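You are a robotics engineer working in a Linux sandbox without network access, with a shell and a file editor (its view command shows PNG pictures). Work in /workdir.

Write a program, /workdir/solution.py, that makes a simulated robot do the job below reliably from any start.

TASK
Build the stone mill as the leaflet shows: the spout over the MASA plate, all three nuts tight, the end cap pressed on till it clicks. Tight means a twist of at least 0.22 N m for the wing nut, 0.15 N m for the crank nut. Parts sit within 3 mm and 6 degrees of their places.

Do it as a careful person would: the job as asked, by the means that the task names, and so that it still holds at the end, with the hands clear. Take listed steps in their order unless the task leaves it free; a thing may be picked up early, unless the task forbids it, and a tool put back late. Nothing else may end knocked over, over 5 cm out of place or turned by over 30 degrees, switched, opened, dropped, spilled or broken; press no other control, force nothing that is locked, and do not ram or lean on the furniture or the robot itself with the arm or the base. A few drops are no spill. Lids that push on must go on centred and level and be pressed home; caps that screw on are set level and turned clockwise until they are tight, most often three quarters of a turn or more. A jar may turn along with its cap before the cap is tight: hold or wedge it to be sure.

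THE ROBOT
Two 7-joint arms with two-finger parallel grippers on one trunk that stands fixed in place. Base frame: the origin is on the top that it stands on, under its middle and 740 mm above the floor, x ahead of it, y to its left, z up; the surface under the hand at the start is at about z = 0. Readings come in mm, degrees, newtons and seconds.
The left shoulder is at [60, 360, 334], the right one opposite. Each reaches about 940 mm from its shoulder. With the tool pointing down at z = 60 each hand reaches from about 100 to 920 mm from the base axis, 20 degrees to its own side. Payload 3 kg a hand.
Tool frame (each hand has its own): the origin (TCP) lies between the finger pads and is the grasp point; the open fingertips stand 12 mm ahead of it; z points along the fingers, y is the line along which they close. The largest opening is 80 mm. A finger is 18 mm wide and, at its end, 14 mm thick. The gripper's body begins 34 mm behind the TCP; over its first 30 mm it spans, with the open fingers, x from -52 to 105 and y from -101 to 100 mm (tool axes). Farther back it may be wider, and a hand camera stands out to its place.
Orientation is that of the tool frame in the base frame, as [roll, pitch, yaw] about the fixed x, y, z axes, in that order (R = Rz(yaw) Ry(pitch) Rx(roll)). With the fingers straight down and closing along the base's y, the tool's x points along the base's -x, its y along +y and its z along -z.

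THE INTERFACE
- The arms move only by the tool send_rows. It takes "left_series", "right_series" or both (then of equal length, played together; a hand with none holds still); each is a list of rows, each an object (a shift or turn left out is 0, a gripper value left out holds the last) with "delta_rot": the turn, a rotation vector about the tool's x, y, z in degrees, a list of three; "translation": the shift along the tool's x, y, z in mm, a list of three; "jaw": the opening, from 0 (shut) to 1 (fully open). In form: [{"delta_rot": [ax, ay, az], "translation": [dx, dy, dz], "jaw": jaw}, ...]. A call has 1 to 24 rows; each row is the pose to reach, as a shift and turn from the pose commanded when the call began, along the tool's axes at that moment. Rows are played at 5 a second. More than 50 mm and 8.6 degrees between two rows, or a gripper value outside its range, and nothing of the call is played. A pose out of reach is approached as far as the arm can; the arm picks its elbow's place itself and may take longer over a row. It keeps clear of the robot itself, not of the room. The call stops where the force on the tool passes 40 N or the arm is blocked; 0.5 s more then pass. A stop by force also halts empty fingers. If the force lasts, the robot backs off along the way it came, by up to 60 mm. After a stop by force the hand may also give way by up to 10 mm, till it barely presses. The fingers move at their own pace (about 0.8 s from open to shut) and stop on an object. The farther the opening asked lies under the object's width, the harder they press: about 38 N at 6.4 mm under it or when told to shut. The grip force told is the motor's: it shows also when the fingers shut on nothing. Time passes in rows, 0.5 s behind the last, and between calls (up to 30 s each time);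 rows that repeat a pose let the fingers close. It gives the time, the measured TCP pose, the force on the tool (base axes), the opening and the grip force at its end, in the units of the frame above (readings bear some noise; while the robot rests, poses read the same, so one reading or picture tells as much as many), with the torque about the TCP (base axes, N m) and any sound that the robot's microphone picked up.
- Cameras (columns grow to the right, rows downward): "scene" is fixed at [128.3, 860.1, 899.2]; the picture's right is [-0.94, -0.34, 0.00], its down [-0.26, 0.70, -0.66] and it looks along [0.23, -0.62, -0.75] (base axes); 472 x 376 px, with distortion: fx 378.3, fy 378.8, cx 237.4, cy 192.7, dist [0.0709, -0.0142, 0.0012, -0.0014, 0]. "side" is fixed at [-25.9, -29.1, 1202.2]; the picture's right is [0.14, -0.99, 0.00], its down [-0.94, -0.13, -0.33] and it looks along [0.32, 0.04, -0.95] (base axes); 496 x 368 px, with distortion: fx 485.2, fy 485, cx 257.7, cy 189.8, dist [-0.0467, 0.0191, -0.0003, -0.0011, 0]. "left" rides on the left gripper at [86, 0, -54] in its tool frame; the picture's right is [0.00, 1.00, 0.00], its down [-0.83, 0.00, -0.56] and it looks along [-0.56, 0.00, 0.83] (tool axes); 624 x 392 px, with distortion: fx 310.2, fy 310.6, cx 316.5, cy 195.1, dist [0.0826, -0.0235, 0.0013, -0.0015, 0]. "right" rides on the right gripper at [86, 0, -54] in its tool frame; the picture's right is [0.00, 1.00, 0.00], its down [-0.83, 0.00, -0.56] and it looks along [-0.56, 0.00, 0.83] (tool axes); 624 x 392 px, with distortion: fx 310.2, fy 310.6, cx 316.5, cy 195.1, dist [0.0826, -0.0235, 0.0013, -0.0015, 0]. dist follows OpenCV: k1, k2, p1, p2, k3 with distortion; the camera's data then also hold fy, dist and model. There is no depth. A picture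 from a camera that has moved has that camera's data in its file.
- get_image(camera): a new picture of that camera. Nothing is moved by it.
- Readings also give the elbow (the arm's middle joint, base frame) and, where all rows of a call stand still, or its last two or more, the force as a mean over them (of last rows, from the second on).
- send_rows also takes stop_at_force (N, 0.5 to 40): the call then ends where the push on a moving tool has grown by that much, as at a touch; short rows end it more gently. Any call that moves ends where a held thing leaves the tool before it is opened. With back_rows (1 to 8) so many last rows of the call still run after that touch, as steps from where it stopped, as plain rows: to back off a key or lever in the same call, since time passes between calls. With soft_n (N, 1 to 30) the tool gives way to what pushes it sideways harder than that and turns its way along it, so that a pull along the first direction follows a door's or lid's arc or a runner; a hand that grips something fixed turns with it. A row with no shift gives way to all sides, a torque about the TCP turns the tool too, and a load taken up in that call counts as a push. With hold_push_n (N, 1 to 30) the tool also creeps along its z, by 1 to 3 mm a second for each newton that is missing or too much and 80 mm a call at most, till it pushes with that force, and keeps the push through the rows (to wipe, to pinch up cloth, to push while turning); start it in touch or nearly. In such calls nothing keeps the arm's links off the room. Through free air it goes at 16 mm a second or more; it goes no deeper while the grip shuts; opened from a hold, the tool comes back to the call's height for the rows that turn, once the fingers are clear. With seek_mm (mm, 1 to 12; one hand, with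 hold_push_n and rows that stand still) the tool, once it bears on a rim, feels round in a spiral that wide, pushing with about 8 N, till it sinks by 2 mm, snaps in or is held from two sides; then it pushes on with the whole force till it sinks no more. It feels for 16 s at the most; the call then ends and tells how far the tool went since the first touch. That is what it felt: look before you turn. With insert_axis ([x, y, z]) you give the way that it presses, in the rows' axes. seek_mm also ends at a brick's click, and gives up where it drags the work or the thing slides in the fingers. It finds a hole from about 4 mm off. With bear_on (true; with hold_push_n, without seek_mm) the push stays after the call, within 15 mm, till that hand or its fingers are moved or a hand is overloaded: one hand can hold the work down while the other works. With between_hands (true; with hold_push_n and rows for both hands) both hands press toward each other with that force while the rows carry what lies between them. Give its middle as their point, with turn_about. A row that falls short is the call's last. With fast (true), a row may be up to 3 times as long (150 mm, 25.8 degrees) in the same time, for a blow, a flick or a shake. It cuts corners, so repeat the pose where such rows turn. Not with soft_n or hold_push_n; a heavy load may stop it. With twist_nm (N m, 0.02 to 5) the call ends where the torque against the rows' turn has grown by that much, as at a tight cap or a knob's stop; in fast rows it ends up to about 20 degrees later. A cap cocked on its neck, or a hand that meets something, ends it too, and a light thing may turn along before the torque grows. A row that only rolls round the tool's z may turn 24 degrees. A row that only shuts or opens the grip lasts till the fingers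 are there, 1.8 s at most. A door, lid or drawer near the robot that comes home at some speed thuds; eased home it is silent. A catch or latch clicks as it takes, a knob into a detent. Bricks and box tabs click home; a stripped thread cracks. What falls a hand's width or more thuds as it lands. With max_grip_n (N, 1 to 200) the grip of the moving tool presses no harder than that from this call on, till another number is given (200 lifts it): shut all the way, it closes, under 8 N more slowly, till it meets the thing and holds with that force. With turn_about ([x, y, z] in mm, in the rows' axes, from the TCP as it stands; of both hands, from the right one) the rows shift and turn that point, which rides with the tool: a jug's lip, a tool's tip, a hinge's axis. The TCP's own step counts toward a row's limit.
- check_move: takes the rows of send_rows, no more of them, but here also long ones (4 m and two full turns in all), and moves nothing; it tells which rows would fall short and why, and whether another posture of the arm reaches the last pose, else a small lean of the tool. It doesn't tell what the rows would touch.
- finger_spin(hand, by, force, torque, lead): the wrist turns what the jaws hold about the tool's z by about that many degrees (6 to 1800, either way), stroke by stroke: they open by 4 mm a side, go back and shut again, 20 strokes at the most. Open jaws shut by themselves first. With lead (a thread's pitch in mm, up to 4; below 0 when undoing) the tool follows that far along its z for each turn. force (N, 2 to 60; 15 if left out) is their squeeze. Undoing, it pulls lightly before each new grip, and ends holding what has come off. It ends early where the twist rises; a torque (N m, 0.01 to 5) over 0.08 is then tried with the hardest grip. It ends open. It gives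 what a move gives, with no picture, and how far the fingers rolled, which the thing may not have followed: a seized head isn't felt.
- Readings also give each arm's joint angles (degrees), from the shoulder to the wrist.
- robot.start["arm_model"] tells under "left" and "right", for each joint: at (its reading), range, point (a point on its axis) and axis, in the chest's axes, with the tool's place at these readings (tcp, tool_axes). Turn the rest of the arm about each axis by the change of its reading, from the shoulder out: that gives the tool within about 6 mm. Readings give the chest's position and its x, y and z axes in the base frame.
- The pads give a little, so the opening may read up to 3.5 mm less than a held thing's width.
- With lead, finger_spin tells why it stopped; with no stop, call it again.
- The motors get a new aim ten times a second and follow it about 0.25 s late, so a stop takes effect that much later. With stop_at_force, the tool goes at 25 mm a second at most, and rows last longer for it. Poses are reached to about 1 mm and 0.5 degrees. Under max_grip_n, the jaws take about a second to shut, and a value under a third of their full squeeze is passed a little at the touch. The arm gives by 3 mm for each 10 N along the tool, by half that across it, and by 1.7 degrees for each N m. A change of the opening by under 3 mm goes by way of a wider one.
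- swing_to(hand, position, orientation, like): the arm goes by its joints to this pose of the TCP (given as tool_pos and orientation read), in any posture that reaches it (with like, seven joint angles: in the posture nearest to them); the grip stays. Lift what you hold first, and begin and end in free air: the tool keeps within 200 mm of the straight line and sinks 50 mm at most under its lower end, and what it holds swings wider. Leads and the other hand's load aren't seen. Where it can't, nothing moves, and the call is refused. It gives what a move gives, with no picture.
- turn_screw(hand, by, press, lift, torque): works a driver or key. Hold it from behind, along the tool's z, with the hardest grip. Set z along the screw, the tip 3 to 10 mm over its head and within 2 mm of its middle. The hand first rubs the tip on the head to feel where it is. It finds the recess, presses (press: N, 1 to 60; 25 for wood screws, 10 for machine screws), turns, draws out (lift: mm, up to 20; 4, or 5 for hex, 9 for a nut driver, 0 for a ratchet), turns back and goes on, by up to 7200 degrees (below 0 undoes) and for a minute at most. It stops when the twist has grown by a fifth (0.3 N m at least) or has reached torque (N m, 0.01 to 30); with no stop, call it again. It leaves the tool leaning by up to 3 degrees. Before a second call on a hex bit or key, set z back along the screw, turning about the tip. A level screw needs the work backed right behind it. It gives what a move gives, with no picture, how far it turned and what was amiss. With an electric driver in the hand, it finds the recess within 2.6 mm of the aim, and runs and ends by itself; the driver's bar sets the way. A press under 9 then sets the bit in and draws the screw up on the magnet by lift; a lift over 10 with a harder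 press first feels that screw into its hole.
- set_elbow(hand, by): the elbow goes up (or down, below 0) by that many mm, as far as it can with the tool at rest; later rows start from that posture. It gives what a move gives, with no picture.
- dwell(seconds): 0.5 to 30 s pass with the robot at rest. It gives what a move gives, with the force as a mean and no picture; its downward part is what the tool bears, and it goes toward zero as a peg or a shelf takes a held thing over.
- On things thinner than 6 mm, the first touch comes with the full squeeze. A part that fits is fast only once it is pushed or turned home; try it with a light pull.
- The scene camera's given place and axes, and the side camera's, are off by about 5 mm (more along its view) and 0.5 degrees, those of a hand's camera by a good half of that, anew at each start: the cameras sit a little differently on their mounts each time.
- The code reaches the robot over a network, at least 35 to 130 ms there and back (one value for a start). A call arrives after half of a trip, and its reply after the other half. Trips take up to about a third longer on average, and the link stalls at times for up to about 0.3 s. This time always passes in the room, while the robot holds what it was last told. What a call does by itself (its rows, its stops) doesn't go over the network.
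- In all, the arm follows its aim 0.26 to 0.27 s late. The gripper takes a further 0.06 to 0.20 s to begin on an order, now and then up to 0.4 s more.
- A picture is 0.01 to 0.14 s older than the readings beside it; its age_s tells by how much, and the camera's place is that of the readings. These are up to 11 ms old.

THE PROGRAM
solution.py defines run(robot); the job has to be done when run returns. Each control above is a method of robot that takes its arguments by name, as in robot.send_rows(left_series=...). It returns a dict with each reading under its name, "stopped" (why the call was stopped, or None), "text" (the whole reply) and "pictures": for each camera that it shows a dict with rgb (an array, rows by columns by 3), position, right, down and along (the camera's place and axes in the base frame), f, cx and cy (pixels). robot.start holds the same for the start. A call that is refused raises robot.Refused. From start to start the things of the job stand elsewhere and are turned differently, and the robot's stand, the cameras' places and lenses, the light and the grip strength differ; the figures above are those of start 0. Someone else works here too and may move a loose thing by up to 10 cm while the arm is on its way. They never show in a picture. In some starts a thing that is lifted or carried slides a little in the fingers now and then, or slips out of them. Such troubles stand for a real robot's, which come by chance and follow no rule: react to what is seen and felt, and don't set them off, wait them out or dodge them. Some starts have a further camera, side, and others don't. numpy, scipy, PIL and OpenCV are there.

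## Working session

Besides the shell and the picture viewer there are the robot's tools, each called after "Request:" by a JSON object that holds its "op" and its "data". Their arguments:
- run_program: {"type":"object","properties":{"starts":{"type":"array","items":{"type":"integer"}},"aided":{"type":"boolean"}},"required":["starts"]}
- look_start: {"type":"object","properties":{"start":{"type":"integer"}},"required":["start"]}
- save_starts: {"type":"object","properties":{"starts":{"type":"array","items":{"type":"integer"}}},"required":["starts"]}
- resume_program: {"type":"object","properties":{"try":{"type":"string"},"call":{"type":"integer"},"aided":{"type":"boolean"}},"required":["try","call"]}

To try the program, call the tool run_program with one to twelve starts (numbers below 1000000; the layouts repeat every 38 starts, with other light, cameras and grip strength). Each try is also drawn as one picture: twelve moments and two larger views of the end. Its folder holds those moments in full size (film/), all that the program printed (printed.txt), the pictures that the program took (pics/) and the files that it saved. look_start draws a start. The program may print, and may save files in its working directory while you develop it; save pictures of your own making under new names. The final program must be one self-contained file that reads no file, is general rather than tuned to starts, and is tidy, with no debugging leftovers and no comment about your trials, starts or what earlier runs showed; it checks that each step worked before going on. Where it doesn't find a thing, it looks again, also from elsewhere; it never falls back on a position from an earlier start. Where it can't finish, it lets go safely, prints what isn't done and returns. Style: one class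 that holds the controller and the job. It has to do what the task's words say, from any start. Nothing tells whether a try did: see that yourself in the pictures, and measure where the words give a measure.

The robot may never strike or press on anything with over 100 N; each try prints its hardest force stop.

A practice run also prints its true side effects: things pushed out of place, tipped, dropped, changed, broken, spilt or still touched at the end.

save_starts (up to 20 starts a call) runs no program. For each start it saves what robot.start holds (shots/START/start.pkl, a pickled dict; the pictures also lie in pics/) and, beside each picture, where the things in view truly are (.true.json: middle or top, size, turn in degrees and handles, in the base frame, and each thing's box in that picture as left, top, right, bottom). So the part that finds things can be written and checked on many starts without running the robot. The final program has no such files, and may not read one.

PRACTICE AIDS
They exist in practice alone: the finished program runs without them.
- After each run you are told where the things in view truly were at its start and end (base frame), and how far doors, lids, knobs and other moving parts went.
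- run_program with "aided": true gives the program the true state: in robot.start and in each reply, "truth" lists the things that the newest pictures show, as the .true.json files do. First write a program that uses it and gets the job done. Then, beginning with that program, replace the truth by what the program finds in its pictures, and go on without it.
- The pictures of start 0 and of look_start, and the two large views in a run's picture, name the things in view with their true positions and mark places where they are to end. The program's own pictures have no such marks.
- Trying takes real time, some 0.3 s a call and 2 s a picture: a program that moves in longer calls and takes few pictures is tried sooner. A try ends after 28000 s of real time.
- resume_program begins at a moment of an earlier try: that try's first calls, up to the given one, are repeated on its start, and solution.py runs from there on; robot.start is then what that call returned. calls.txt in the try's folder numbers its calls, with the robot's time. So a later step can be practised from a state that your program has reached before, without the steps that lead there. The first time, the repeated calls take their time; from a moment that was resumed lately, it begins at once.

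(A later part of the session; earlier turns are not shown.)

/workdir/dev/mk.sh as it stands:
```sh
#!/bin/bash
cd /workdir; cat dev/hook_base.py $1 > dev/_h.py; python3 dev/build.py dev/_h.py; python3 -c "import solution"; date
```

```bash
cd /workdir; export OMP_NUM_THREADS=1 OPENBLAS_NUM_THREADS=1; dev/mk.sh dev/h13.py; python3 dev/undef.py; cat src/a_geom.py src/b_parts.py src/c_arm.py
```

```text
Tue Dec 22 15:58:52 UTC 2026
unknown attrs {'shape'}
"""Builds the stone mill of the leaflet with two arms and their hand cameras.

Lengths are in mm, angles in degrees, poses are 4x4 matrices in the base frame.
A part's own frame has z along its hole and its origin in its underside.
"""
from contextlib import contextmanager, suppress
from itertools import product
from types import SimpleNamespace as Record

import cv2
import numpy as np
from scipy import ndimage
from scipy.sparse.csgraph import dijkstra
from scipy.spatial.transform import Rotation

inv, norm = np.linalg.inv, np.linalg.norm


# ---------------------------------------------------------------- poses

def shift(x=0.0, y=0.0, z=0.0):
    pose = np.eye(4)
    pose[:3, 3] = x, y, z
    return pose


def turn(x=0.0, y=0.0, z=0.0):
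    """The pose turned by a rotation vector."""
    pose = np.eye(4)
    pose[:3, :3] = Rotation.from_rotvec([x, y, z], degrees=True).as_matrix()
    return pose


def twist(six):
    return shift(*six[:3]) @ turn(*six[3:6])


def untwist(pose):
    return np.r_[pose[:3, 3], Rotation.from_matrix(pose[:3, :3]).as_rotvec(degrees=True)]


def apply(pose, points):
    return np.asarray(points, float) @ pose[:3, :3].T + pose[:3, 3]


def unit(vectors):
    return vectors / np.maximum(norm(vectors, axis=-1, keepdims=True), 1e-9)


def yaw_of(pose):
    return np.degrees(np.arctan2(pose[1, 0], pose[0, 0]))


def tilt_of(pose):
    return np.degrees(np.arccos(np.clip(pose[2, 2], -1, 1)))


def wrap(angle, period=360.0):
    return (angle + period / 2) % period - period / 2


def raised(pose, height):
    return shift(z=height) @ pose


def between(start, end, share):
    return start @ twist(share * untwist(inv(start) @ end))


DOWN = turn(y=180)
MOUNT = shift(86, 0, -54) @ turn(z=90) @ turn(x=-34.23)


# ---------------------------------------------------------------- solids

def loft(sections, y=0.0, hole=False):
    """A solid through sections (z, x of the middle, half length, half width, radius)."""
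    return Record(sections=np.array(sections, float), y=y, hole=hole)


def lathe(profile, x=0.0, y=0.0, hole=False):
    """A round solid through (z, radius) pairs."""
    return loft([(z, x, 0, 0, r) for z, r in profile], y, hole)


def square(profile, hole=False):
    """A square solid through (z, half side) pairs."""
    return loft([(z, 0, h, h, 0) for z, h in profile], 0.0, hole)


def block(xs, ys, zs, hole=False):
    section = (np.mean(xs), np.ptp(xs) / 2, np.ptp(ys) / 2, 0)
    return loft([(z, *section) for z in zs], np.mean(ys), hole)


def solid(*lofts):
    """A shape made by adding and cutting away the lofts in turn."""
    corners = []
    for piece in lofts:
        z, x, hx, hy, r = piece.sections.T
        if not piece.hole:
            corners += [(min(x - hx - r), piece.y - max(hy + r), z[0]),
                        (max(x + hx + r), piece.y + max(hy + r), z[-1])]
    low, high = np.min(corners, 0), np.max(corners, 0)
    return Record(lofts=lofts, low=low, high=high, middle=(low + high) / 2, edges=None)


def loft_distance(piece, points):
    zs, xs, hxs, hys, rs = piece.sections.T
    z = points[..., 2]
    a = np.abs(points[..., 0] - np.interp(z, zs, xs)) - np.interp(z, zs, hxs)
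    b = np.abs(points[..., 1] - piece.y) - np.interp(z, zs, hys)
    side = (np.hypot(np.maximum(a, 0), np.maximum(b, 0)) + np.minimum(np.maximum(a, b), 0)
            - np.interp(z, zs, rs))
    slopes = (np.abs(np.diff(hxs + rs)) + np.abs(np.diff(xs))) / np.diff(zs)
    if slopes.any():
        segment = np.clip(np.searchsorted(zs, z) - 1, 0, len(slopes) - 1)
        side = side / np.hypot(1, np.minimum(slopes, 1.5))[segment]
    ends = np.maximum(zs[0] - z, z - zs[-1])
    return np.hypot(np.maximum(side, 0), np.maximum(ends, 0)) + np.minimum(np.maximum(side, ends), 0)


def distance(shape, points):
    """Signed distance of points, given in the shape's frame, from its surface."""
    result = np.inf
    for piece in shape.lofts:
        gap = loft_distance(piece, points)
        result = np.maximum(result, -gap) if piece.hole else np.minimum(result, gap)
    return result


def body_distance(bodies, points, reach):
    """Distance of points from the nearest (shape, pose); exact only up to reach."""
    result = np.full(points.shape[:-1], 1e3)
    for shape, pose in bodies:
        local = (points - pose[:3, 3]) @ pose[:3, :3]
        near = np.maximum(shape.low - local, local - shape.high).max(-1) < reach
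        if near.any():
            result[near] = np.minimum(result[near], distance(shape, local[near]))
    return result


def row_of_balls(start, end, radius, spacing=None):
    start, end = np.array(start, float), np.array(end, float)
    count = int(np.ceil(norm(end - start) / (spacing or radius))) + 1
    return np.c_[np.linspace(start, end, count), np.full(count, radius)]


# ---------------------------------------------------------------- the parts

def bore(profile, make=lathe, through=True):
    """A hole that opens upward and, if through, downward too."""
    (low, first), (high, last) = profile[0], profile[-1]
    return make([(low - 20, first)] * through + list(profile) + [(high + 20, last)], hole=True)


def post(y):
    return [lathe([(18, 15.7), (21.5, 15.7), (29, 9), (133, 8.7), (136.4, 10.8), (140, 10.8)], y=y),
            lathe([(140, 3.9), (164, 3.9), (165, 3.1)], y=y)]


def wing(side):
    return loft([(3.2, side * 7.5, 1.5, 2, 0), (11.3, side * 11.5, 5.5, 2, 0), (14.8, side * 13, 5, 2, 0),
                 (20.7, side * 15.3, 2.5, 2, 0)])


POST_Y = 112
BASE = solid(block((-85, 85), (-135, 135), (0, 18)), square([(18, 16), (31, 16)]), square([(31, 14.8), (34, 14.8)]),
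             *post(POST_Y), *post(-POST_Y), bore([(4, 6.35), (31, 6.35)], through=False), bore([(31, 7.4), (34, 7.4)], through=False),
             *[lathe([(18, 5.5), (19, 5.3)], x, y) for x, y in product((-68, 68), (-118, 118))])
TROUGH = solid(lathe([(0, 79.6), (24, 79.6)]), block((-108, -70), (-21, 21), (0, 24)),
               bore([(3.5, 76.6), (24, 76.6)], through=False), block((-130, -60), (-18, 18), (3.5, 24, 44), hole=True),
               bore([(0, 16.5), (3.5, 16.5)], square))
BED = solid(lathe([(0, 55.1), (30.2, 55.1)]), bore([(0, 16.7), (30.2, 16.7)], square))
SPINDLE = solid(lathe([(0, 4.5), (2.5, 6), (49, 6)]), square([(49, 6), (122, 6), (124, 5)]), lathe([(124, 6), (162, 6)]),
                square([(162, 4.2), (178, 4.2)]), lathe([(178, 3), (190, 3)]))
RUNNER = solid(lathe([(0, 55), (22.7, 55), (25.9, 49.1), (26.7, 26)]), lathe([(26, 25.9), (42.4, 25.9), (43.6, 24)]),
               bore([(0, 21), (43.6, 21)]), block((-21.5, 21.5), (-4.9, 4.9), (2, 13.9)), square([(2, 10.3), (14, 10.3)]),
               bore([(2, 7.1), (14, 7.1)], square))
WORM = solid(lathe([(0, 11.05), (50, 11.05)]), bore([(0, 6.65), (50, 6.65)], square))
HOPPER = solid(lathe([(0, 29.5), (18.5, 29.5), (50, 58.9), (54, 58.9)]), bore([(0, 26.3), (18.5, 26.3), (50, 54.4), (54, 54.4)]))
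BRIDGE = solid(block((-125.5, 125.5), (-13, 13), (0, 12)), lathe([(0, 21), (12, 21)]), bore([(0, 9.1), (12, 9.1)]),
               *[lathe([(z, 4.1) for z in (-20, 0, 12, 32)], x, hole=True) for x in (-POST_Y, POST_Y)])
BUSH = solid(lathe([(0, 7.8), (2.5, 7.8)]), lathe([(2.5, 9), (13, 9)]), lathe([(13, 14), (22, 14)]), bore([(0, 6.2), (22, 6.2)]))
WING_NUT = solid(lathe([(0, 8.9), (12, 7.55)]), wing(1), wing(-1), bore([(0, 4.1), (12, 4.1)]))
CRANK_ARM = 75.5
CRANK = solid(lathe([(0, 12), (18, 12)]), block((-CRANK_ARM, 0), (-8, 8), (0, 9.3)),
              lathe([(0, 12), (9.3, 12)], -CRANK_ARM), lathe([(9.3, 3.75), (72.3, 3.75), (73.3, 2.8)], -CRANK_ARM),
              bore([(0, 4.5), (18, 4.5)], square))
CRANK_NUT = solid(lathe([(0, 8.5), (5.5, 8.5)]), lathe([(5.5, 13), (16, 13)]), bore([(0, 3), (16, 3)]))
GRIP_PROFILE, GRIP_FOOT = np.array([(0, 10.5), (8, 12.6), (28, 13.8), (47, 12.3), (55.3, 10.5)]), 9.5
GRIP = solid(lathe(GRIP_PROFILE), bore([(0, 5), (55.3, 5)]))
CRANK_WITH_GRIP = solid(lathe(GRIP_PROFILE + (GRIP_FOOT, 0), -CRANK_ARM), *CRANK.lofts)
CAP = solid(lathe([(0, 8.4), (1.2, 9.4), (13.6, 9.4), (15.8, 5.7)]))
LEAFLET = solid(block((-96, 96), (-210, 210), (0, 3)), loft([(0, -94, 2, 210, 0), (265, 56, 2, 210, 0)]),
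                loft([(0, 0, 90, 140, 0), (200, 25, 5, 140, 0)]))
SPINDLE_FOOT, CRANK_FOOT = 4.0, 163.7
NUT_HOME = {"wing nut": 151.7, "crank nut": 182.3}
NUT_LEAD = {"wing nut": 1.25, "crank nut": 1.0}
NUT_TWIST = {"wing nut": 0.4, "crank nut": 0.32}
ON_PIN = ("grip", "end cap")
DROOP = 4.0
UNSEEN = solid(block((150, 900), (-1200, 1400), (0, 280)))
NEIGHBOURS = ((-250, 610, 110), (60, 690, 280), (-250, 860, 250))
ORDER = ("trough", "bed stone", "spindle", "runner stone", "feed worm", "hopper", "bridge", "bush", "first wing nut",
         "second wing nut", "crank", "crank nut", "grip", "end cap")
KEEP_FREE = solid(block((-150, 110), (-135, 135), (0, 50)))


# ---------------------------------------------------------------- the arms

def hand_balls():
    """Balls (x, y, z, radius) in the tool frame that fill the gripper without its fingers."""
    rows = [row_of_balls((x, -92, -39), (x, 92, -39), 5, 7) for x in (-14, 0, 14)]
    rows += [row_of_balls((0, -81, -56), (0, 81, -56), 21, 14),
             row_of_balls((0, -77, -78), (0, 77, -78), 25, 20),
             row_of_balls((0, -75, -104), (0, 75, -104), 28, 30),
             row_of_balls((0, 0, -95), (0, 0, -95), 33),
             row_of_balls((0, -76, -130), (0, 76, -130), 24, 40),
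             row_of_balls((0, 0, -135), (0, 0, -245), 49, 22),
             row_of_balls((30, 0, -94), (76, 0, -75), 5, 6),
             row_of_balls((87, 0, -66), (87, 0, -66), 16)]
    rows += [row_of_balls((x, -10, z), (x, 10, z), 4, 7)
             for x, z in ((72, -66), (83, -60), (93, -53), (101, -67), (-47, -46), (-47, -58),
                          (-47, -68), (-47, -77), (-36, -46))]
    return np.vstack(rows)


def finger_balls():
    """Balls in the tool frame that fill both fingers when they are shut."""
    tip = [(x, y, z, 3) for x, y, z in product((-6, 0, 6), (3, 11), (TIP - 3, 3, -3))]
    shank = [(x, y, z, 5.5) for x in (-4.5, 4.5) for y, z in ((13, -10), (17, -17), (20, -24), (20, -31))]
    return np.vstack([tip + shank, np.array(tip + shank) * (1, -1, 1, 1)])


TIP = 12.0
READY = (-15.0, 0.0, 115.0, 0.0, 80.0)
HAND_BALLS, FINGER_BALLS = hand_balls(), finger_balls()


def placed_fingers(poses, openings):
    spread = np.sign(FINGER_BALLS[:, 1:2]) * poses[:, None, :3, 1] * np.reshape(openings, (-1, 1, 1)) / 2
    return placed_balls(poses, FINGER_BALLS) + spread


def make_arm(model, chest):
    """The arm's chain and balls round its links, from the robot's own description."""
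    points = apply(chest, model["point"])
    axes = unit(np.array(model["axis"]) @ chest[:3, :3].T)
    tool = np.eye(4)
    tool[:3, :3] = Rotation.from_matrix(np.array(model["tool_axes"]).T).as_matrix()
    tool[:3, 3] = model["tcp"]
    shoulder, upper, elbow, wrist = points[0], points[2], points[3], points[4]
    fore = axes[4] * np.sign(axes[4] @ (wrist - elbow))
    strap = -np.sign(shoulder[1]) * axes[5]
    links = [(1, row_of_balls(shoulder - 65 * axes[1], shoulder + 65 * axes[1], 66)),
             (1, row_of_balls(between_points(shoulder, upper, 0.3), upper, 64)),
             (3, row_of_balls(elbow - 55 * axes[3], elbow + 55 * axes[3], 62)),
             (3, row_of_balls(wrist - 350 * fore, wrist - 200 * fore, 60, 50)),
             (4, row_of_balls(wrist - 160 * fore + 55 * strap, wrist - 50 * fore + 88 * strap, 44, 37)),
             (4, row_of_balls(wrist, wrist + 80 * strap, 56, 40))]
    limits = np.array(model["range"], float).T
    limits[1, 3] -= 2
    easy = np.array([limits[0] + (3, 3, 3, 30, 3, 3, 3), limits[1] - 3])
    return Record(at=np.array(model["at"]), limits=limits, easy=easy, points=points, axes=axes,
                  cross=np.cross(np.eye(3), axes[:, None]), tool=chest @ tool, shoulder=shoulder,
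                  side=np.sign(shoulder[1]), balls=np.vstack([b for _, b in links]),
                  ball_link=np.concatenate([[k] * len(b) for k, b in links]))


def between_points(start, end, share):
    return start + share * (end - start)


def link_motions(arm, joints):
    """How far each link has moved from its described place: (n, 7, 4, 4) for joints (n, 7)."""
    angle = np.radians(joints - arm.at)[..., None, None]
    rotation = np.eye(3) + np.sin(angle) * arm.cross + (1 - np.cos(angle)) * (arm.cross @ arm.cross)
    motions = np.tile(np.eye(4), (len(joints), 7, 1, 1))
    motions[..., :3, :3] = rotation
    motions[..., :3, 3] = arm.points - (rotation @ arm.points[..., None])[..., 0]
    for k in range(1, 7):
        motions[:, k] = motions[:, k - 1] @ motions[:, k]
    return motions


def tool_poses(arm, joints):
    return link_motions(arm, np.atleast_2d(joints))[:, 6] @ arm.tool


def placed_balls(poses, balls):
    """Middles (n, m, 3) of balls that ride with each of the poses."""
    return balls[:, :3] @ poses[:, :3, :3].transpose(0, 2, 1) + poses[:, None, :3, 3]


def link_balls(arm, joints):
    motions = link_motions(arm, joints)[:, arm.ball_link]
    return (motions[..., :3, :3] @ arm.balls[:, :3, None])[..., 0] + motions[..., :3, 3]


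def joint_room(arm, joints):
    return np.minimum(joints - arm.limits[0], arm.limits[1] - joints)


def solve_joints(arm, goals, seeds, rounds=25, comfort=0.0):
    """Joints near the seeds that reach the goal poses, and whether they do."""
    joints = np.array(seeds, float)
    for step in range(rounds + 1):
        motions = link_motions(arm, joints)
        tool = motions[:, 6] @ arm.tool
        twists = Rotation.from_matrix(goals[:, :3, :3] @ tool[:, :3, :3].transpose(0, 2, 1)).as_rotvec()
        error = np.c_[(goals[:, :3, 3] - tool[:, :3, 3]) / 300, twists]
        if step == rounds:
            return joints, norm(error, axis=1) < 0.003
        axes = (motions[..., :3, :3] @ arm.axes[..., None])[..., 0]
        points = (motions[..., :3, :3] @ arm.points[..., None])[..., 0] + motions[..., :3, 3]
        rates = np.concatenate([np.cross(axes, tool[:, None, :3, 3] - points) / 300, axes], 2)
        jacobian = rates.transpose(0, 2, 1)
        push = np.radians(np.maximum(25 + arm.limits[0] - joints, 0) - np.maximum(25 + joints - arm.limits[1], 0))
        push *= comfort * (step < rounds - 4)
        error -= (jacobian @ push[..., None])[..., 0]
        damping = (1e-4 + 0.03 * (error ** 2).sum(1))[:, None, None] * np.eye(6)
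        change = (rates @ np.linalg.solve(jacobian @ rates + damping, error[..., None]))[..., 0] + push
        change *= np.minimum(1, 0.5 / np.maximum(np.abs(change).max(1, keepdims=True), 1e-9))
        joints = np.clip(joints + np.degrees(change), arm.limits[0] + 2, arm.limits[1] - 2)


def posture_seeds(arm, goals):
    """First guesses (n, k, 7) of the joints for each goal, with the elbow and the wrist in several places."""
    wrist = goals[:, :3, 3] - 207 * goals[:, :3, 2] - arm.shoulder
    bearing = -arm.side * np.degrees(np.arctan2(wrist[:, 1], wrist[:, 0]))
    lean = np.interp(norm(wrist[:, :2], axis=1), (200, 450, 750), (-10, 10, 60))
    bend = np.interp(norm(wrist, axis=1), (250, 500, 720), (165, 120, 50))
    seeds = []
    for swivel, roll, flex in ((0, 0, 60), (0, 70, 60), (0, -70, 60), (55, 0, 60), (-55, 0, 60), (55, 90, 60), (-55, -90, 60),
                               (-90, 70, 60), (90, -70, 60), (0, 140, 0), (0, -140, 0)):
        seed = np.c_[bearing - 0.7 * swivel, lean + 0.25 * abs(swivel) + (60 - flex) / 3, 0 * lean + swivel, bend,
                     np.tile((roll, flex, -45), (len(goals), 1))]
        rest = inv(tool_poses(arm, seed)) @ goals
        spin = np.degrees(np.arctan2(rest[:, 1, 0] - rest[:, 0, 1], rest[:, 0, 0] + rest[:, 1, 1]))
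        seed[:, 6] += spin * np.sign(arm.axes[6] @ arm.tool[:3, 2])
        seeds.append(np.clip(seed, arm.limits[0] + 10, arm.limits[1] - 10))
    return np.stack(seeds, 1)


def posture_cost(arm, joints):
    """Low for a posture with a raised elbow and room at every joint."""
    cramped = (np.maximum(22 - joint_room(arm, joints), 0) ** 2).sum(-1) / 100
    return (cramped + (joints[..., 2] / 90) ** 2 + (joints[..., 4] / 110) ** 2
            + (np.maximum(45 - joints[..., 3], 0) / 12) ** 2 + (np.minimum(joints[..., 1], 0) / 60) ** 2)


HAND_HULL = np.vstack([row_of_balls((0, -70, -70), (0, 70, -70), 42, 35), row_of_balls((0, -35, -8), (0, 35, -8), 25, 35),
                       row_of_balls((0, 0, -135), (0, 0, -245), 50, 55), row_of_balls((0, -70, -125), (0, 70, -125), 32, 140),
                       row_of_balls((87, 0, -66), (87, 0, -66), 22)])
POLE = solid(lathe([(0, 52), (85, 52)]), block((-115, 58), (-28, 28), (85, 118)),
             loft([(110, 0, 0, 0, 22), (850, -165, 0, 0, 22)]), block((-200, -70), (-70, 70), (830, 940)))
PEDESTAL = solid(lathe([(0, 76), (60, 70), (140, 58), (280, 58)]),
                 loft([(0, -70, 55, 65, 30), (90, -45, 35, 35, 30), (140, -10, 20, 20, 30)]))
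PEDESTAL_GUARD = solid(lathe([(0, 106), (420, 106)]))
KEEP_OFF = 136.0


def ball_gaps(middles, radii, other_middles, other_radii):
    """The least gap between two sets of balls, for each of n placings."""
    apart = norm(middles[:, :, None] - other_middles[:, None], axis=-1)
    return (apart - radii[:, None] - other_radii).min((1, 2))
```

```bash
cd /workdir; cat src/m_motion.py
```

```text
# ---------------------------------------------------------------- the controller and the job

Trouble = RuntimeError


class MillBuilder:
    HANDS = ("left", "right")

    def __init__(self, robot):
        self.robot = robot
        self.state = dict(robot.start)
        chest = shift(*self.state["chest position"])
        chest[:3, :3] = Rotation.from_matrix(np.array(self.state["chest axes"]).T).as_matrix()
        self.arms = {hand: make_arm(self.state["arm_model"][hand], chest) for hand in self.HANDS}
        self.stand = [(POLE, np.eye(4))] + [(PEDESTAL, shift(*arm.shoulder[:2])) for arm in self.arms.values()]
        self.guards = [(PEDESTAL_GUARD, pose) for _, pose in self.stand[1:]]
        self.mount = {hand: np.eye(4) for hand in self.HANDS}
        self.bias = {hand: np.eye(4) for hand in self.HANDS}
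        self.aim = {hand: self.reading(hand) for hand in self.HANDS}
        self.load = {hand: None for hand in self.HANDS}
        self.sounds, self.shaken = [], False
        self.troubles = (Trouble, ValueError, robot.Refused)
        self.random = np.random.default_rng(0)
        self.parts = {name: self.new_part(name) for name in ORDER}
        self.fixtures, self.unseen, self.clutter, self.wall, self.base = {}, [], None, 670.0, None

    # ------------------------------------------------------------ readings and single moves

    def call(self, control, **arguments):
        reply = getattr(self.robot, control)(**arguments)
        self.state.update(reply)
        self.sounds += [line for line in reply["text"].splitlines() if line.startswith("heard")]
        return reply

    def tool(self, hand):
        """The tool's pose, as the hand's camera last bore it out."""
        return self.bias[hand] @ self.reading(hand)

    def reading(self, hand):
        pose = shift(*self.state[hand + "_tool_pos"])
        pose[:3, :3] = Rotation.from_euler("xyz", self.state[hand + "_orientation"], degrees=True).as_matrix()
        return pose

    def joints(self, hand):
        return np.array(self.state[hand + "_joint angles"], float)

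    def opening(self, hand):
        return float(self.state[hand + "_opening"])

    def gripping(self, hand):
        return self.opening(hand) > 1 and self.state[hand + "_grip_force"] > 3

    def other(self, hand):
        return self.HANDS[hand == "left"]

    def look(self, hand):
        view = make_view(self.robot.get_image(camera=hand)["pictures"][hand], self.opening(hand))
        view.hand, view.reading = hand, self.reading(hand)
        view.camera = view.told @ self.mount[hand]
        self.bias[hand] = view.tool @ inv(view.reading)
        return view

    def play(self, hand, steps, opening=None, **options):
        """Plays poses given from the commanded pose; returns why the robot stopped, if it did."""
        rows = [dict(translation=six[:3].tolist(), delta_rot=six[3:].tolist()) for six in map(untwist, steps)]
        if opening is not None:
            for row, jaw in zip(rows, np.broadcast_to(opening, len(rows))):
                row["jaw"] = float(np.clip(jaw / 80, 0, 1))
        stopped = self.call("send_rows", **{hand + "_series": rows}, **options)["stopped"]
        self.expect(hand, None if stopped else self.aim[hand] @ steps[-1])
        return stopped

    def expect(self, hand, aim):
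        """Keeps track of the commanded pose, which the arm reaches only to a millimetre or so."""
        held = aim is not None and norm(untwist(inv(aim) @ self.reading(hand))) < 5
        self.aim[hand] = aim if held else self.reading(hand)

    def follow(self, hand, poses, opening=None, **options):
        """Moves through tool poses, one to a row; returns why the robot stopped, if it did."""
        for first in range(0, len(poses), 24):
            some = np.array(poses[first:first + 24])
            stopped = self.play(hand, inv(self.commanded(hand)) @ some, opening, **options)
            self.check_load(hand)
            if stopped:
                return stopped
            if norm(untwist(inv(self.tool(hand)) @ some[-1])) > 9 + 0.3 * norm(self.state[hand + "_force"]):
                raise Trouble(f"the {hand} arm fell short of its aim")
        return None

    def commanded(self, hand):
        return self.bias[hand] @ self.aim[hand]

    def glide(self, hand, *legs, **options):
        """Moves straight from pose to pose; each leg is a pose and the mm to go in a row."""
        poses = [self.commanded(hand)]
        for goal, pace in legs:
            start, way = poses[-1], untwist(inv(poses[-1]) @ goal)
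            count = int(np.ceil(max(norm(way[:3]) / pace, norm(way[3:]) / 6, 1)))
            poses += [start @ twist(way * k / count) for k in range(1, count + 1)]
        return self.follow(hand, poses[1:], **options)

    def bear_down(self, hand, poses, push, **options):
        """Plays the level part of the poses while the tool sinks or bears down with a steady push."""
        start, poses = self.aim[hand], inv(self.bias[hand]) @ np.array(poses)
        poses[:, 2, 3] = start[2, 3]
        stopped = self.play(hand, inv(start) @ poses, hold_push_n=push, insert_axis=(-start[2, :3]).tolist(), **options)
        self.expect(hand, None if stopped else raised(poses[-1], self.reading(hand)[2, 3] - start[2, 3]))
        self.check_load(hand)
        return stopped

    def check_load(self, hand):
        load = self.load[hand]
        if load:
            load.part.trail = load.part.trail[-1:] + [apply(self.carried(hand), load.part.shape.middle)]
            if self.opening(hand) < max(load.opening - 6, load.opening / 3):
                load.part.pose, self.load[hand] = None, None
                raise Trouble(f"the {load.part.name} slipped out of the fingers")

    def set_jaws(self, hand, opening, **options):
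        return self.play(hand, [np.eye(4)], opening, **options)

    # ------------------------------------------------------------ room to move

    def bodies(self, without=()):
        held = [load.part.name for load in self.load.values() if load]
        parts = [(part.shape, part.pose) for name, part in self.parts.items()
                 if part.pose is not None and name not in without and name not in held]
        return parts + list(self.fixtures.values())

    @contextmanager
    def avoiding(self, shape, pose):
        """Keeps the arms out of a space in which something unseen may stand."""
        self.unseen = [(shape, pose)]
        try:
            yield
        finally:
            self.unseen = []

    def gaps(self, middles, radii, bodies, floor=0.0):
        """The least gap between balls and the room, for each of n placings; being in unseen space counts as a small gap."""
        x, y, z = np.moveaxis(middles, -1, 0)
        gap = np.minimum(body_distance(bodies, middles, radii + 40), np.minimum(self.wall - x, z - floor))
        for ahead, aside, height in NEIGHBOURS if self.base is not None else ():
            gap = np.minimum(gap, np.max([self.base[0, 3] + ahead - x, aside - np.abs(y - self.base[1, 3]), z - height], 0))
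        if self.clutter:
            cells = np.moveaxis(middles - self.clutter.corner, -1, 0) / self.clutter.cell
            gap = np.minimum(gap, ndimage.map_coordinates(self.clutter.distances, cells, order=1, cval=1e3))
        doubt = body_distance(self.unseen, middles, radii + 40) - radii
        return np.minimum(np.minimum(gap - radii, np.maximum(doubt, 7.6 + doubt / 20)).min(-1), 40)

    def hand_gaps(self, poses, openings):
        bodies = self.bodies() + self.stand
        return np.minimum(self.gaps(placed_balls(poses, HAND_BALLS), HAND_BALLS[:, 3], bodies + self.guards),
                          self.gaps(placed_fingers(poses, openings), FINGER_BALLS[:, 3], bodies))

    def robot_balls(self, hand, joints):
        arm = self.arms[hand]
        middles = np.concatenate([link_balls(arm, joints), placed_balls(tool_poses(arm, joints), HAND_HULL)], 1)
        return middles, np.r_[arm.balls[:, 3], HAND_HULL[:, 3]], np.r_[arm.ball_link, [6] * len(HAND_HULL)]

    def arm_gaps(self, hand, joints, partner=True):
        """The least gap between the arm's links and the room, its own trunk and the other arm."""
        middles, radii, links = self.robot_balls(hand, joints)
        moving, far, trunk = (links > 1) & (links < 6), links > 3, links == 1
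        gap = self.gaps(middles[:, moving], radii[moving], self.bodies() + self.stand)
        gap = np.minimum(gap, (body_distance(self.stand[:1], middles[:, trunk], radii[trunk] + 40) - radii[trunk]).min(1))
        gap = np.minimum(gap, ball_gaps(middles[:, far], radii[far], middles[:, trunk], radii[trunk]) + 4)
        apart = norm(middles[..., :2] - self.arms[self.other(hand)].shoulder[:2], axis=2) - radii
        gap = np.minimum(gap, np.where((links < 6) | (middles[..., 2] > 215), apart - KEEP_OFF, 40).min(1))
        if partner:
            others, other_radii, _ = self.robot_balls(self.other(hand), self.joints(self.other(hand))[None])
            gap = np.minimum(gap, ball_gaps(middles, radii, others, other_radii) - 10)
        return gap

    def travel_gaps(self, hand, joints):
        poses = tool_poses(self.arms[hand], joints)
        gap = np.minimum(self.arm_gaps(hand, joints), self.hand_gaps(poses, self.opening(hand)))
        load = self.load[hand]
        if load:
            balls = load.part.kind.balls
            middles = placed_balls(poses @ load.pose, balls)
            others, radii, _ = self.robot_balls(self.other(hand), self.joints(self.other(hand))[None])
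            gap = np.minimum(gap, self.gaps(middles, balls[:, 3], self.bodies() + self.stand))
            gap = np.minimum(gap, ball_gaps(middles, balls[:, 3], others, radii))
        return gap

    def postures(self, hand, chains, partner=False):
        """The best joints for each chain of poses (n, k, 4, 4) that the arm can follow, and their costs."""
        arm, count = self.arms[hand], len(chains)
        seeds = posture_seeds(arm, chains[:, 0])
        owner = np.repeat(np.arange(count), seeds.shape[1])
        joints, reached = solve_joints(arm, chains[owner, 0], seeds.reshape(-1, 7), comfort=0.5)
        owner, joints = owner[reached], joints[reached]
        first, cost = joints, np.zeros(len(owner))
        for k in range(chains.shape[1]):
            if not len(owner):
                break
            moved, reached = solve_joints(arm, chains[owner, k], joints, rounds=6 * (k > 0))
            gap = self.arm_gaps(hand, moved, partner)
            cost = np.maximum(cost, posture_cost(arm, moved) + (np.maximum(30 - gap, 0) / 20) ** 2)
            good = reached & (gap > 8) & (joint_room(arm, moved).min(1) > 3) & (np.abs(moved - joints).max(1) < 50)
            owner, joints, first, cost = owner[good], moved[good], first[good], cost[good]
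        cost = cost + np.abs(first - self.joints(hand)).sum(1) / 2000 + np.maximum(-arm.side * chains[owner, 0, 1, 3] - 80, 0) / 100
        best, costs = np.zeros((count, 7)), np.full(count, np.inf)
        for k in np.argsort(-cost):
            best[owner[k]], costs[owner[k]] = first[k], cost[k]
        return best, costs

    def passable(self, hand, ends, end_gaps, margin):
        """Whether the straight way between two postures keeps the margin, or near an end at least that end's room."""
        way = np.linspace(*ends, int(np.abs(ends[1] - ends[0]).max() / 2) + 3)[1:-1]
        needed = np.minimum((np.array(end_gaps) - 2 + 0.8 * np.abs(way[:, None] - ends).max(2)).min(1), margin)
        return all((self.travel_gaps(hand, way[k::4]) > needed[k::4]).all() for k in (2, 0, 1, 3) if k < len(way))

    def retreat(self, hand, joints, margin, height):
        """Postures that lead in small steps from a tight place to where there is room, and up to the height."""
        arm, way, step = self.arms[hand], [joints], np.zeros(7)
        least = self.travel_gaps(hand, joints[None])[0]
        lacks = [max(margin + 4 - least, 0) + max(height - tool_poses(arm, joints)[0, 2, 3], 0) / 8]
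        while lacks[-1] > 0 and len(way) < min(40, np.argmin(lacks) + 12):
            lift = solve_joints(arm, raised(tool_poses(arm, way[-1]), 14), way[-1][None], 6, 0.1)[0][0] - way[-1]
            steps = np.repeat([lift, step, 0 * step], 20, 0) + self.random.normal(size=(60, 7)) * np.tile(np.arange(20), 3)[:, None] / 7
            steps *= 5 / np.maximum(np.abs(steps).max(1, keepdims=True), 5)
            tries = np.clip(way[-1] + steps, np.minimum(arm.easy[0], joints), np.maximum(arm.easy[1], joints))
            gaps = self.travel_gaps(hand, tries)
            heights = np.minimum(tool_poses(arm, tries)[:, 2, 3], height + 300)
            best = np.argmax(np.minimum(gaps, margin + 6) + heights / 8 - 100 * (gaps < min(least, margin + 4) - 1))
            step = tries[best] - way[-1]
            way.append(tries[best])
            lacks.append(max(margin + 4 - gaps[best], 0) + max(height - heights[best], 0) / 8)
        return way[:np.argmin(lacks) + 1]

    def connect(self, hand, ends, margin, rounds):
        """The shortest waypoints between two roomy postures in a growing net of further ones, or None."""
        arm, nodes, checked, fresh, lifted = self.arms[hand], list(ends), {}, [], ends
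        margin = min(margin, self.travel_gaps(hand, ends).min() - 3)

        def passable(i, j):
            if (i, j) not in checked:
                checked[i, j] = checked[j, i] = self.passable(hand, np.array([nodes[i], nodes[j]]), (40, 40), margin)
            return checked[i, j]

        for height in (70, 150, 240):
            lifted = solve_joints(arm, raised(tool_poses(arm, ends), height), lifted, comfort=0.3)[0]
            fresh += list(lifted)
        bearings = -arm.side * np.degrees(np.arctan2(*(tool_poses(arm, ends)[:, :2, 3] - arm.shoulder[:2]).T[::-1]))
        fresh += [np.r_[bearing, READY, spin] for bearing in (*bearings, 0) for spin in ends[:, 6]]
        for _ in range(rounds):
            fresh = np.clip(fresh, *arm.easy)
            nodes += list(fresh[self.travel_gaps(hand, fresh) > margin + 2])
            lengths = norm((np.array(nodes)[:, None] - nodes) * (1, 1, 1, 1, 0.6, 0.6, 0.3), axis=2) ** 1.1 + 15
            for _ in range(80):
                for pair in (pair for pair, good in checked.items() if not good):
                    lengths[pair] = 0
                way, before = [0], dijkstra(lengths, indices=1, return_predecessors=True)[1]
                while before[way[-1]] >= 0:
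                    way.append(before[way[-1]])
                if len(way) == 1:
                    break
                if all(passable(i, j) for i, j in zip(way, way[1:])):
                    return [nodes[k] for k in way]
            pairs = np.array(nodes)[self.random.integers(len(nodes), size=(2, 40))]
            fresh = between_points(*pairs, self.random.uniform(0, 0.5, (40, 1))) + self.random.normal(0, 15, (40, 7))
        return None

    def plan_path(self, hand, goal):
        """Joint waypoints from here to the goal that keep clear of everything, or None."""
        ends = np.array([self.joints(hand), goal])
        if self.passable(hand, ends, self.travel_gaps(hand, ends), 28):
            return [goal]
        for margin, height, rounds in ((28, 0, 1), (28, 280, 2), (20, 380, 3), (14, 330, 5)):
            head, tail = (self.retreat(hand, end, margin, height) for end in ends)
            middle = self.connect(hand, np.array([head[-1], tail[-1]]), margin, rounds)
            if middle:
                break
        else:
            return None
        nodes = np.array(head[:-1] + middle + tail[-2::-1])
        gaps, way = self.travel_gaps(hand, nodes), [0]
        while way[-1] < len(nodes) - 1:
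            pairs = ([way[-1], k] for k in range(len(nodes) - 1, way[-1] + 1, -1))
            way.append(next((pair[1] for pair in pairs if self.passable(hand, nodes[pair], gaps[pair], margin)), way[-1] + 1))
        return list(nodes[way[1:]])

    def swing(self, hand, goal):
        """Goes straight to these joints, in legs so plain that the robot takes that very way; tells if it got there."""
        way = np.linspace(self.joints(hand), goal, int(np.abs(goal - self.joints(hand)).max() / 3) + 2)
        poses = tool_poses(self.arms[hand], way)
        places, at = poses[:, :3, 3], 0
        while at < len(way) - 1:
            end = at + 1
            for k in range(at + 2, len(way)):
                leg = places[at:k + 1]
                if (k - at > (12 if leg[:, 2].min() < 300 else 30) or leg[:, 2].min() < min(leg[0, 2], leg[-1, 2]) - 20
                        or norm(leg - np.linspace(leg[0], leg[-1], len(leg)), axis=1).max() > 90):
                    break
                end = k
            angles = Rotation.from_matrix(poses[end, :3, :3]).as_euler("xyz", degrees=True)
            try:
                stopped = self.call("swing_to", hand=hand, position=places[end].tolist(), orientation=angles.tolist(),
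                                    like=way[end].tolist())["stopped"]
                self.expect(hand, None if stopped else poses[end])
            except self.robot.Refused:
                end = min(end, at + 8)
                fine = tool_poses(self.arms[hand], np.linspace(way[at], way[end], 3 * (end - at) + 1))
                stopped = self.play(hand, inv(fine[0]) @ fine[1:])
            self.check_load(hand)
            if stopped:
                raise Trouble(f"the {hand} arm was stopped on its way: {stopped}")
            if norm(np.subtract(*link_balls(self.arms[hand], np.array([self.joints(hand), way[end]]))), axis=1).max() > 30:
                return False
            at = end
        return True

    def travel(self, hand, goal):
        """Takes the arm to these joints, first sending the other arm away unless it holds something."""
        if not (self.load[self.other(hand)] or self.gripping(self.other(hand))):
            self.park(self.other(hand))
        pose = tool_poses(self.arms[hand], goal)[0]
        for _ in range(5):
            path = self.plan_path(hand, goal)
            if path is None:
                break
            if all(self.swing(hand, joints) for joints in path) or norm(untwist(inv(self.reading(hand)) @ pose)) < 3:
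                return
        raise Trouble(f"there is no free way for the {hand} arm")

    def parked(self, hand):
        return np.abs(self.joints(hand)[:6] - np.r_[-65, READY]).max() < 12

    def park(self, hand):
        """Folds the arm away to its own side."""
        goal = np.r_[-65, READY, np.clip(self.joints(hand)[6], -120, 30)]
        if not self.parked(hand):
            all(self.swing(hand, joints) for joints in self.plan_path(hand, goal) or ())

    def reach(self, hands, choices, costs):
        """Takes the best suited of the hands to the best of several tool poses; returns that hand, if any gets there."""
        choices, ways = np.array(choices), []
        for hand in hands:
            room = self.hand_gaps(choices, self.opening(hand))
            fits = np.flatnonzero(room > 10)
            if len(fits):
                joints, effort = self.postures(hand, choices[fits, None])
                effort += costs[fits] + (40 - room[fits]) / 20 + np.abs(joints - self.joints(hand)).max(1) / 100
                effort += 0.7 * self.parked(hand) + np.maximum(-self.arms[hand].side * choices[fits, 1, 3], 0) / 150
                ways.append((effort.min(), hand, joints[effort.argmin()]))
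        for effort, hand, joints in sorted(ways, key=lambda way: way[0]):
            if np.isfinite(effort):
                with suppress(Trouble):
                    self.travel(hand, joints)
                    return hand
        return None
```

```bash
cd /workdir; cat src/n_see.py
```

```text
    # ------------------------------------------------------------ finding the mill and its parts

    def look_from_above(self, hands, point, height, elevations=(90, 78, 66), screens=()):
        """A list with a clear view of the point, as near to the height and the first elevation as an arm gets; or an empty one."""
        ways = np.array(list(product((1, 1.3), elevations, range(0, 360, 30))))
        poses = np.array([viewpoint(point, far * height / np.sin(np.radians(steep)), steep, bearing) for far, steep, bearing in ways])
        spots = np.array([(0, 0, 3), (15, 0, 3), (-15, 0, 3), (0, 15, 3), (0, -15, 3)], float) + point
        screens = self.stand + list(screens or self.fixtures.values())
        clear = np.array([unhidden(spots, (pose @ MOUNT)[:3, 3], screens).mean() for pose in poses])
        hand = self.reach(hands, poses, 3 * ways[:, 0] + np.abs(elevations[0] - ways[:, 1]) / 12 + 20 * (1 - clear))
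        return [self.look(hand)] if hand else []

    def sweep(self, xs, ys, height):
        """Views of the table from above these places, which are counted from the base."""
        spots = [self.base[:3, 3] + (x, y, 0) for k, y in enumerate(ys) for x in xs[::1 if k % 2 else -1]]
        divide = np.clip(50, min(spot[1] for spot in spots) + 1, max(spot[1] for spot in spots) - 1)
        return [view for spot in spots for view in self.look_from_above([self.HANDS[int(spot[1] < divide)]], spot, height)]

    def mask(self, views, bodies=()):
        """Marks the pixels of each view that show neither the robot nor the wall nor the bodies."""
        for view in views:
            hidden = covered(view, finger_bodies(view.tool, view.opening) + self.stand + list(bodies))
            view.open = ~hidden & (table_points(view)[..., 0] < self.wall - 2)

    def survey(self):
        """Finds the base, the room round it and all the parts."""
        views = []
        with self.avoiding(UNSEEN, np.eye(4)):
            self.park("right")
            for hand, spot in (("left", (350, 300, 0)), ("right", (350, -50, 0)), ("left", (400, 550, 0)), ("right", (400, -300, 0))):
                if self.base is None:
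                    views += self.look_from_above([hand], spot, 520)
                    self.base = self.find_base(views)
            if self.base is None:
                raise Trouble("the mill's base is nowhere to be seen")
            views += self.sweep((-170, 130), (460, 230, 0, -230, -460), 440)
        self.study(views)
        for _ in range(3):
            views += [view for part in self.unproven() for view in self.inspect(part)]
            self.find_parts(self.missing(), views)
        for part in self.missing():
            with suppress(Trouble):
                self.search(part)
        self.map_clutter(views)

    def study(self, views):
        found = self.find_base(views)
        self.base = self.base if found is None else found
        self.calibrate(views)
        self.wall = 1000.0
        self.mask(views)
        self.base = max((self.base, self.base @ turn(z=180)), key=lambda pose: self.plate_contrast(views, pose))
        self.fixtures["base"] = (BASE, self.base)
        self.find_room(views)
        self.find_parts(self.missing(), views)
        self.map_clutter(views)

    def unproven(self):
        return sorted((part for part in self.parts.values() if part.pose is not None and not part.proven),
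                      key=lambda part: -part.pose[1, 3])

    def inspect(self, part):
        """Looks at the part from close by, and forgets its place if it isn't there."""
        middle, others = apply(part.pose, part.shape.middle), self.bodies([part.name])
        height = 190 + 0.3 * norm(part.shape.high - part.shape.low)
        views = self.look_from_above(self.HANDS, middle, height, (74, 86, 62, 50), others)
        for elevations in ((46, 58), (64, 38), (34, 52)) if views and part.strayed and KINDS[part.sort].tipped else ():
            views += self.look_from_above(self.HANDS, middle, height - 60, elevations, others)
            if self.find_attitude(part, views):
                break
        if views:
            self.refit(part, views, anew=True)
        part.proven = not views or self.score(part, views) > (0.13 if part.kind.righted else 0.19)
        if not part.proven:
            part.mistaken.append(middle)
            part.pose = None
        return views

    def find_attitude(self, part, views):
        """Finds from close views which way up a part lies that may have fallen; tells if that is beyond doubt."""
        upright, others, fits = KINDS[part.sort], self.bodies([part.name]), []
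        place = shift(*apply(part.pose, part.shape.middle)[:2])
        self.mask(views, others)
        for sort in [upright] + upright.tipped:
            rest, spread = resting(part.shape, sort.rest), (4, 4, 1.5 if sort.righted else 0.01, 0.01, 0.01, 12)
            pose, support = max((fit_pose(views, part.shape, place @ turn(z=yaw) @ rest, spread, others, place)
                                 for yaw in range(0, sort.outline_period or 1, 30)), key=lambda fit: fit[1])
            fits.append((support * overlap(views, part.shape, pose, sort.colours) * (0.9 if sort.righted else 1), sort, pose))
        self.note("attitude", [(round(fit[0], 2), round(tilt_of(fit[2]))) for fit in fits])
        (best, part.kind, part.pose), (second, _, _) = sorted(fits, key=lambda fit: -fit[0])[:2]
        return best > 1.3 * second

    def refit(self, part, views, spread=ON_TABLE, anew=False):
        """Fits a part on the table to the views; anew also tries its other turns."""
        self.mask(views, self.bodies([part.name]))
        seeds = [part.pose]
        if anew and part.sort == "spindle":
            middle = shift(*apply(part.pose, part.shape.middle))
            seeds = [middle @ turn(z=angle) @ inv(middle) @ part.pose @ shift(z=z) for angle in SIDES for z in (-12, 0, 12)]
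        elif anew and part.kind.period and not part.kind.outline_period:
            seeds = [part.pose @ turn(z=angle) for angle in range(0, 180, 15)]
        others = self.bodies([part.name])
        part.pose = max((fit_pose(views, part.shape, seed, spread, others) for seed in seeds), key=lambda fit: fit[1])[0]

    def score(self, part, views):
        """How well the edges and the colours in the views bear out the part's pose, from 0 to 1."""
        support = fit_pose(views, part.shape, part.pose, SNUG, self.bodies([part.name]), searches=0)[1]
        return support * overlap(views, part.shape, part.pose, part.kind.colours)

    def search(self, part):
        """Looks for a part that isn't where it was: where it was last seen or held, in the mill, then all over the table."""
        places = part.trail + [self.base[:3, 3] + (x, y, 0) for y in (0, 230, 460, -230, -460) for x in (-170, 130)]
        part.pose, part.mistaken, part.strayed, part.on_mill, views = None, [], True, False, []
        for count, place in enumerate(np.array(places) * (1, 1, 0)):
            if count == len(part.trail) and self.find_in_mill(part):
                return
            with self.avoiding(solid(lathe([(0, 200), (85, 200)])), shift(*place)):
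                views += self.look_from_above(self.HANDS, place, 330, screens=self.bodies())
            for _ in range(2):
                self.find_parts([part], views, place)
                if part.pose is not None:
                    views += self.inspect(part)
                if part.pose is not None:
                    return
        raise Trouble(f"the {part.name} is nowhere to be seen")

    def find_in_mill(self, part):
        """Looks whether a part that was lost over its seat has slid down its way; tells if so."""
        part.kind = KINDS[part.sort]
        seats = self.step_for(part).poses
        if not part.trail or norm((part.trail[-1] - apply(seats[0], part.shape.middle))[:2]) > 25:
            return False
        seats = [raised(seat, -part.kind.short) for seat in seats[::len(seats) // 12 or 1]]
        self.look_at_seat(part, seats if part.kind.period else seats[:1], 1.1, 0.35)
        if part.sort in NUT_HOME or part.sort == "end cap":
            part.seated, part.on_mill = False, part.pose is not None
        return part.pose is not None

    def look_at_seat(self, part, seats, trust, least):
        """Finds from the side whether the part is in one of the seats, stuck above it, or not there at all."""
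        part.pose, middle = None, apply(seats[0], part.shape.middle)
        with self.avoiding(solid(lathe([(z, part_span(part.shape) / 2) for z in (100, 260)])), shift(*middle[:2])):
            views = self.look_from_above(self.HANDS, middle + (0, 0, 30), 190, (46, 58, 70))
        views, others = [self.localise(view) for view in views], self.bodies()
        fits = [(*fit_pose(views, part.shape, raised(seat, height), (1.5, 1.5, 3 if height else 1.2, 1.5, 1.5, 5), others), seat, height)
                for seat in seats for height in range(0, 140, 7)]
        pose, support, seat, height = max(fits, key=lambda fit: fit[1] * (1 if fit[3] else trust))
        miss = untwist(inv(seat) @ pose)
        self.note("from the side", untwist(inv(self.base) @ pose), miss, support, np.array([fit[1] for fit in fits]))
        part.pose = pose if support > least else None
        part.seated = part.pose is not None and norm(miss[:3]) < 3 and norm(miss[3:5]) < 4
        part.on_mill = part.pose is not None and not part.seated

    def missing(self):
        return [part for part in self.parts.values() if part.pose is None]

    def find_base(self, views):
        self.mask(views)
        grid = table_grid((150, 620), (-500, 800))
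        evidence = level_map(views, [share_of(tints_of(view), (BOARD, RED)) for view in views], grid, 18)[0]
        fits = []
        for pose in likely_places(evidence, grid, BASE, np.eye(4), 180, 5):
            pose = shift(*pose[:3, 3]) @ turn(z=wrap(yaw_of(pose), 180))
            fits += [fit_pose([view], BASE, pose, ON_TABLE) for view in best_views(views, pose[:3, 3], 2)]
        pose, support = max(fits, key=lambda fit: fit[1], default=(None, 0))
        return pose if support > 0.3 else None

    def calibrate(self, views):
        """Finds how each camera really sits on its hand, from the finger pads and from the base."""
        merged = [pad_view([view for view in views if view.hand == hand]) for hand in self.HANDS]
        pads = [(view, points, tangents, 4 * weights) for view in merged
                for points, tangents, weights in [pad_edges(view.opening)]]
        self.mount = {view.hand: rough_mount(view) for view in merged}
        for _ in range(2):
            for view in views:
                view.camera = view.told @ self.mount[view.hand]
            sights = [(view, *seen_edges(view, BASE, inv(view.camera) @ self.base, finger_bodies(view.tool, view.opening)))
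                      for view in views]
            sights = [sight for sight in sights if len(sight[1]) > 150]

            def trial(values):
                mounts = {hand: self.mount[hand] @ twist(six) for hand, six in zip(self.HANDS, values[3:].reshape(2, 6))}
                return mounts, self.base @ shift(*values[:2]) @ turn(z=values[2])

            def seen_as(values):
                mounts, base = trial(values)
                return ([inv(sight[0].told @ mounts[sight[0].hand]) @ base for sight in sights]
                        + [inv(MOUNT @ mounts[hand]) for hand in self.HANDS])

            spread = [3, 3, 3] + [2, 2, 2, 0.5, 0.5, 0.5] * 2
            self.mount, self.base = trial(fit_edges(sights + pads, seen_as, spread, (4, 2.5, 1.5))[0])
        for view in views:
            view.camera = view.told @ self.mount[view.hand]

    def plate_contrast(self, views, pose):
        """How much yellower the middle of the base's front is than its ends, if the base has this pose."""
        contrasts = [0.0]
        spots = apply(pose, [[(-85, y + k, z) for k in range(-24, 25, 6) for z in (5, 9, 13)] for y in (0, -75, 75)])
        for view in views:
            pixels, eye = pixels_of(view, spots), apply(inv(pose), view.camera[:3, 3])
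            if eye[0] < -110 and in_picture(view, pixels).all() and sample(view.open.astype(np.float32), pixels).min() > 0.5:
                tints = sample(tints_of(view), pixels).mean(1)
                contrasts.append((tints[1:] - tints[0])[:, :2].sum(1).min())
        return max(contrasts)

    def find_room(self, views):
        """Finds the wall and the leaflet."""
        grid = table_grid((self.base[0, 3] + 60, 950), (self.base[1, 3] - 600, self.base[1, 3] + 600))
        for view in views:
            view.bare = cv2.erode((bare_table(view) & view.open).astype(np.float32), np.ones((3, 3)))
        taken = not_bare(views, grid)[0]
        self.wall = np.percentile(np.where(taken, 0, grid[..., 0]).max(0), 70) + 3
        taken = np.where(grid[..., 0] < self.wall - 4, taken, 0.5).astype(np.float32)
        fits = [fit_pose(best_views(views, pose[:3, 3], 6), LEAFLET, pose, ON_TABLE)
                for pose in likely_places(taken, grid, LEAFLET, turn(z=-16), 33, 4)]
        if fits:
            self.fixtures["leaflet"] = (LEAFLET, max(fits, key=lambda fit: fit[1])[0])

    def candidates(self, sort, views, grid, allowed):
        """Poses on the table at which the views may show this kind of part, with their scores."""
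        evidence = level_map(views, [share_of(tints_of(view), sort.colours) for view in views], grid, sort.level)[0]
        poses = likely_places(evidence, grid, sort.shape, sort.rest, sort.outline_period, 10, allowed)
        if sort.shape is SPINDLE or sort.shape is CRANK:
            poses += [shift(*middle) @ turn(z=180) @ shift(*-middle) @ pose
                      for pose in poses[:3] for middle in [apply(pose, sort.shape.middle)]]
        rough = [(pose, best_views(views, apply(pose, sort.shape.middle), 4)) for pose in poses]
        rough = sorted(((overlap(near, sort.shape, pose, sort.colours), pose, near) for pose, near in rough),
                       key=lambda entry: -entry[0])
        found = []
        for agreement, pose, near in rough[:5]:
            if agreement > 0.5 * rough[0][0]:
                pose, support = fit_pose(near, sort.shape, pose, ON_TABLE, searches=1)
                found.append(Record(kind=sort, pose=pose, score=support * overlap(near, sort.shape, pose, sort.colours)))
        return found

    def find_parts(self, parts, views, around=None):
        """Gives the parts the poses that suit the views best, the large ones first; it searches around a point if given."""
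        if around is None:
            grid = table_grid((-60, self.wall), self.base[1, 3] + np.array([-700, 700]))
        else:
            grid = table_grid(around[0] + np.array([-240, 240]), around[1] + np.array([-240, 240]))
        for large in (True, False):
            wanted = [part for part in parts if (norm(part.shape.high - part.shape.low) > 100) == large]
            self.mask(views, self.bodies())
            allowed = large or ~large_patches(views, grid)
            sorts = [KINDS[name] for name in dict.fromkeys(part.sort for part in wanted)]
            sorts += [way for sort in sorts for way in sort.tipped if around is not None]
            found = [entry for sort in sorts for entry in self.candidates(sort, views, grid, allowed)]
            for entry in sorted(found, key=lambda entry: -entry.score):
                part = next((part for part in wanted if part.shape is entry.kind.shape and part.pose is None), None)
                if part and entry.score > 0.12 and not self.taken(part, entry.pose):
                    part.pose, part.kind = entry.pose, entry.kind

    def taken(self, part, pose):
        """Whether the part would share its place with a known one, or lie where it was not found before."""
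        middle = apply(pose, part.shape.middle)
        for other in self.parts.values():
            if other.pose is not None and other is not part and not other.seated:
                for a, here, b, there in ((part, pose, other, other.pose), (other, other.pose, part, pose)):
                    spot = apply(inv(there) @ here, a.shape.middle)
                    if norm((spot - b.shape.middle)[:2] / (b.shape.high - b.shape.low)[:2]) < 0.5 and b.sort != "spindle":
                        return True
        return any(norm(middle - place) < 12 for place in part.mistaken)

    def map_clutter(self, views, cell=6.0):
        """Maps whatever else stands on the table, from where it hides the table top."""
        grid = table_grid((-60, self.wall - 8), self.base[1, 3] + np.array([-800, 800]), cell)
        self.mask(views)
        for view in views:
            known = covered(view, self.bodies() + self.stand, 5)
            bare = (bare_table(view) & view.open) | known
            view.bare = cv2.erode(cv2.medianBlur(bare.astype(np.float32), 3), np.ones((5, 5)))
        table = np.zeros(grid.shape[:2], np.uint8)
        spots = np.argwhere(ndimage.binary_opening(~not_bare(views, grid)[0], iterations=4))
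        cv2.fillConvexPoly(table, cv2.convexHull(spots[:, ::-1].astype(np.int32)), 1)
        filled = np.zeros(table.shape + (36,), bool)
        for k in range(int(110 / cell)):
            filled[..., k] = np.all(not_bare(views, grid + (0, 0, k * cell)), 0)
        filled &= ndimage.binary_erosion(table, iterations=4)[..., None]
        filled &= ndimage.binary_dilation(filled[..., 1:4].all(2), iterations=6)[..., None]
        filled = np.maximum.accumulate(filled[..., ::-1], 2)[..., ::-1]
        distances = np.minimum(ndimage.distance_transform_edt(~filled) * cell - cell / 2, 100) if filled.any() else filled + 100.0
        self.clutter = Record(corner=grid[0, 0], cell=cell, distances=distances)

    def new_part(self, name):
        sort = name if name in KINDS else name.split(" ", 1)[1]
        return Record(name=name, sort=sort, kind=KINDS[sort], shape=KINDS[sort].shape, pose=None, seated=False, on_mill=False,
                      proven=False, strayed=False, relays=0, done=False, mistaken=[], trail=[], tried=[], shunned=[])
```

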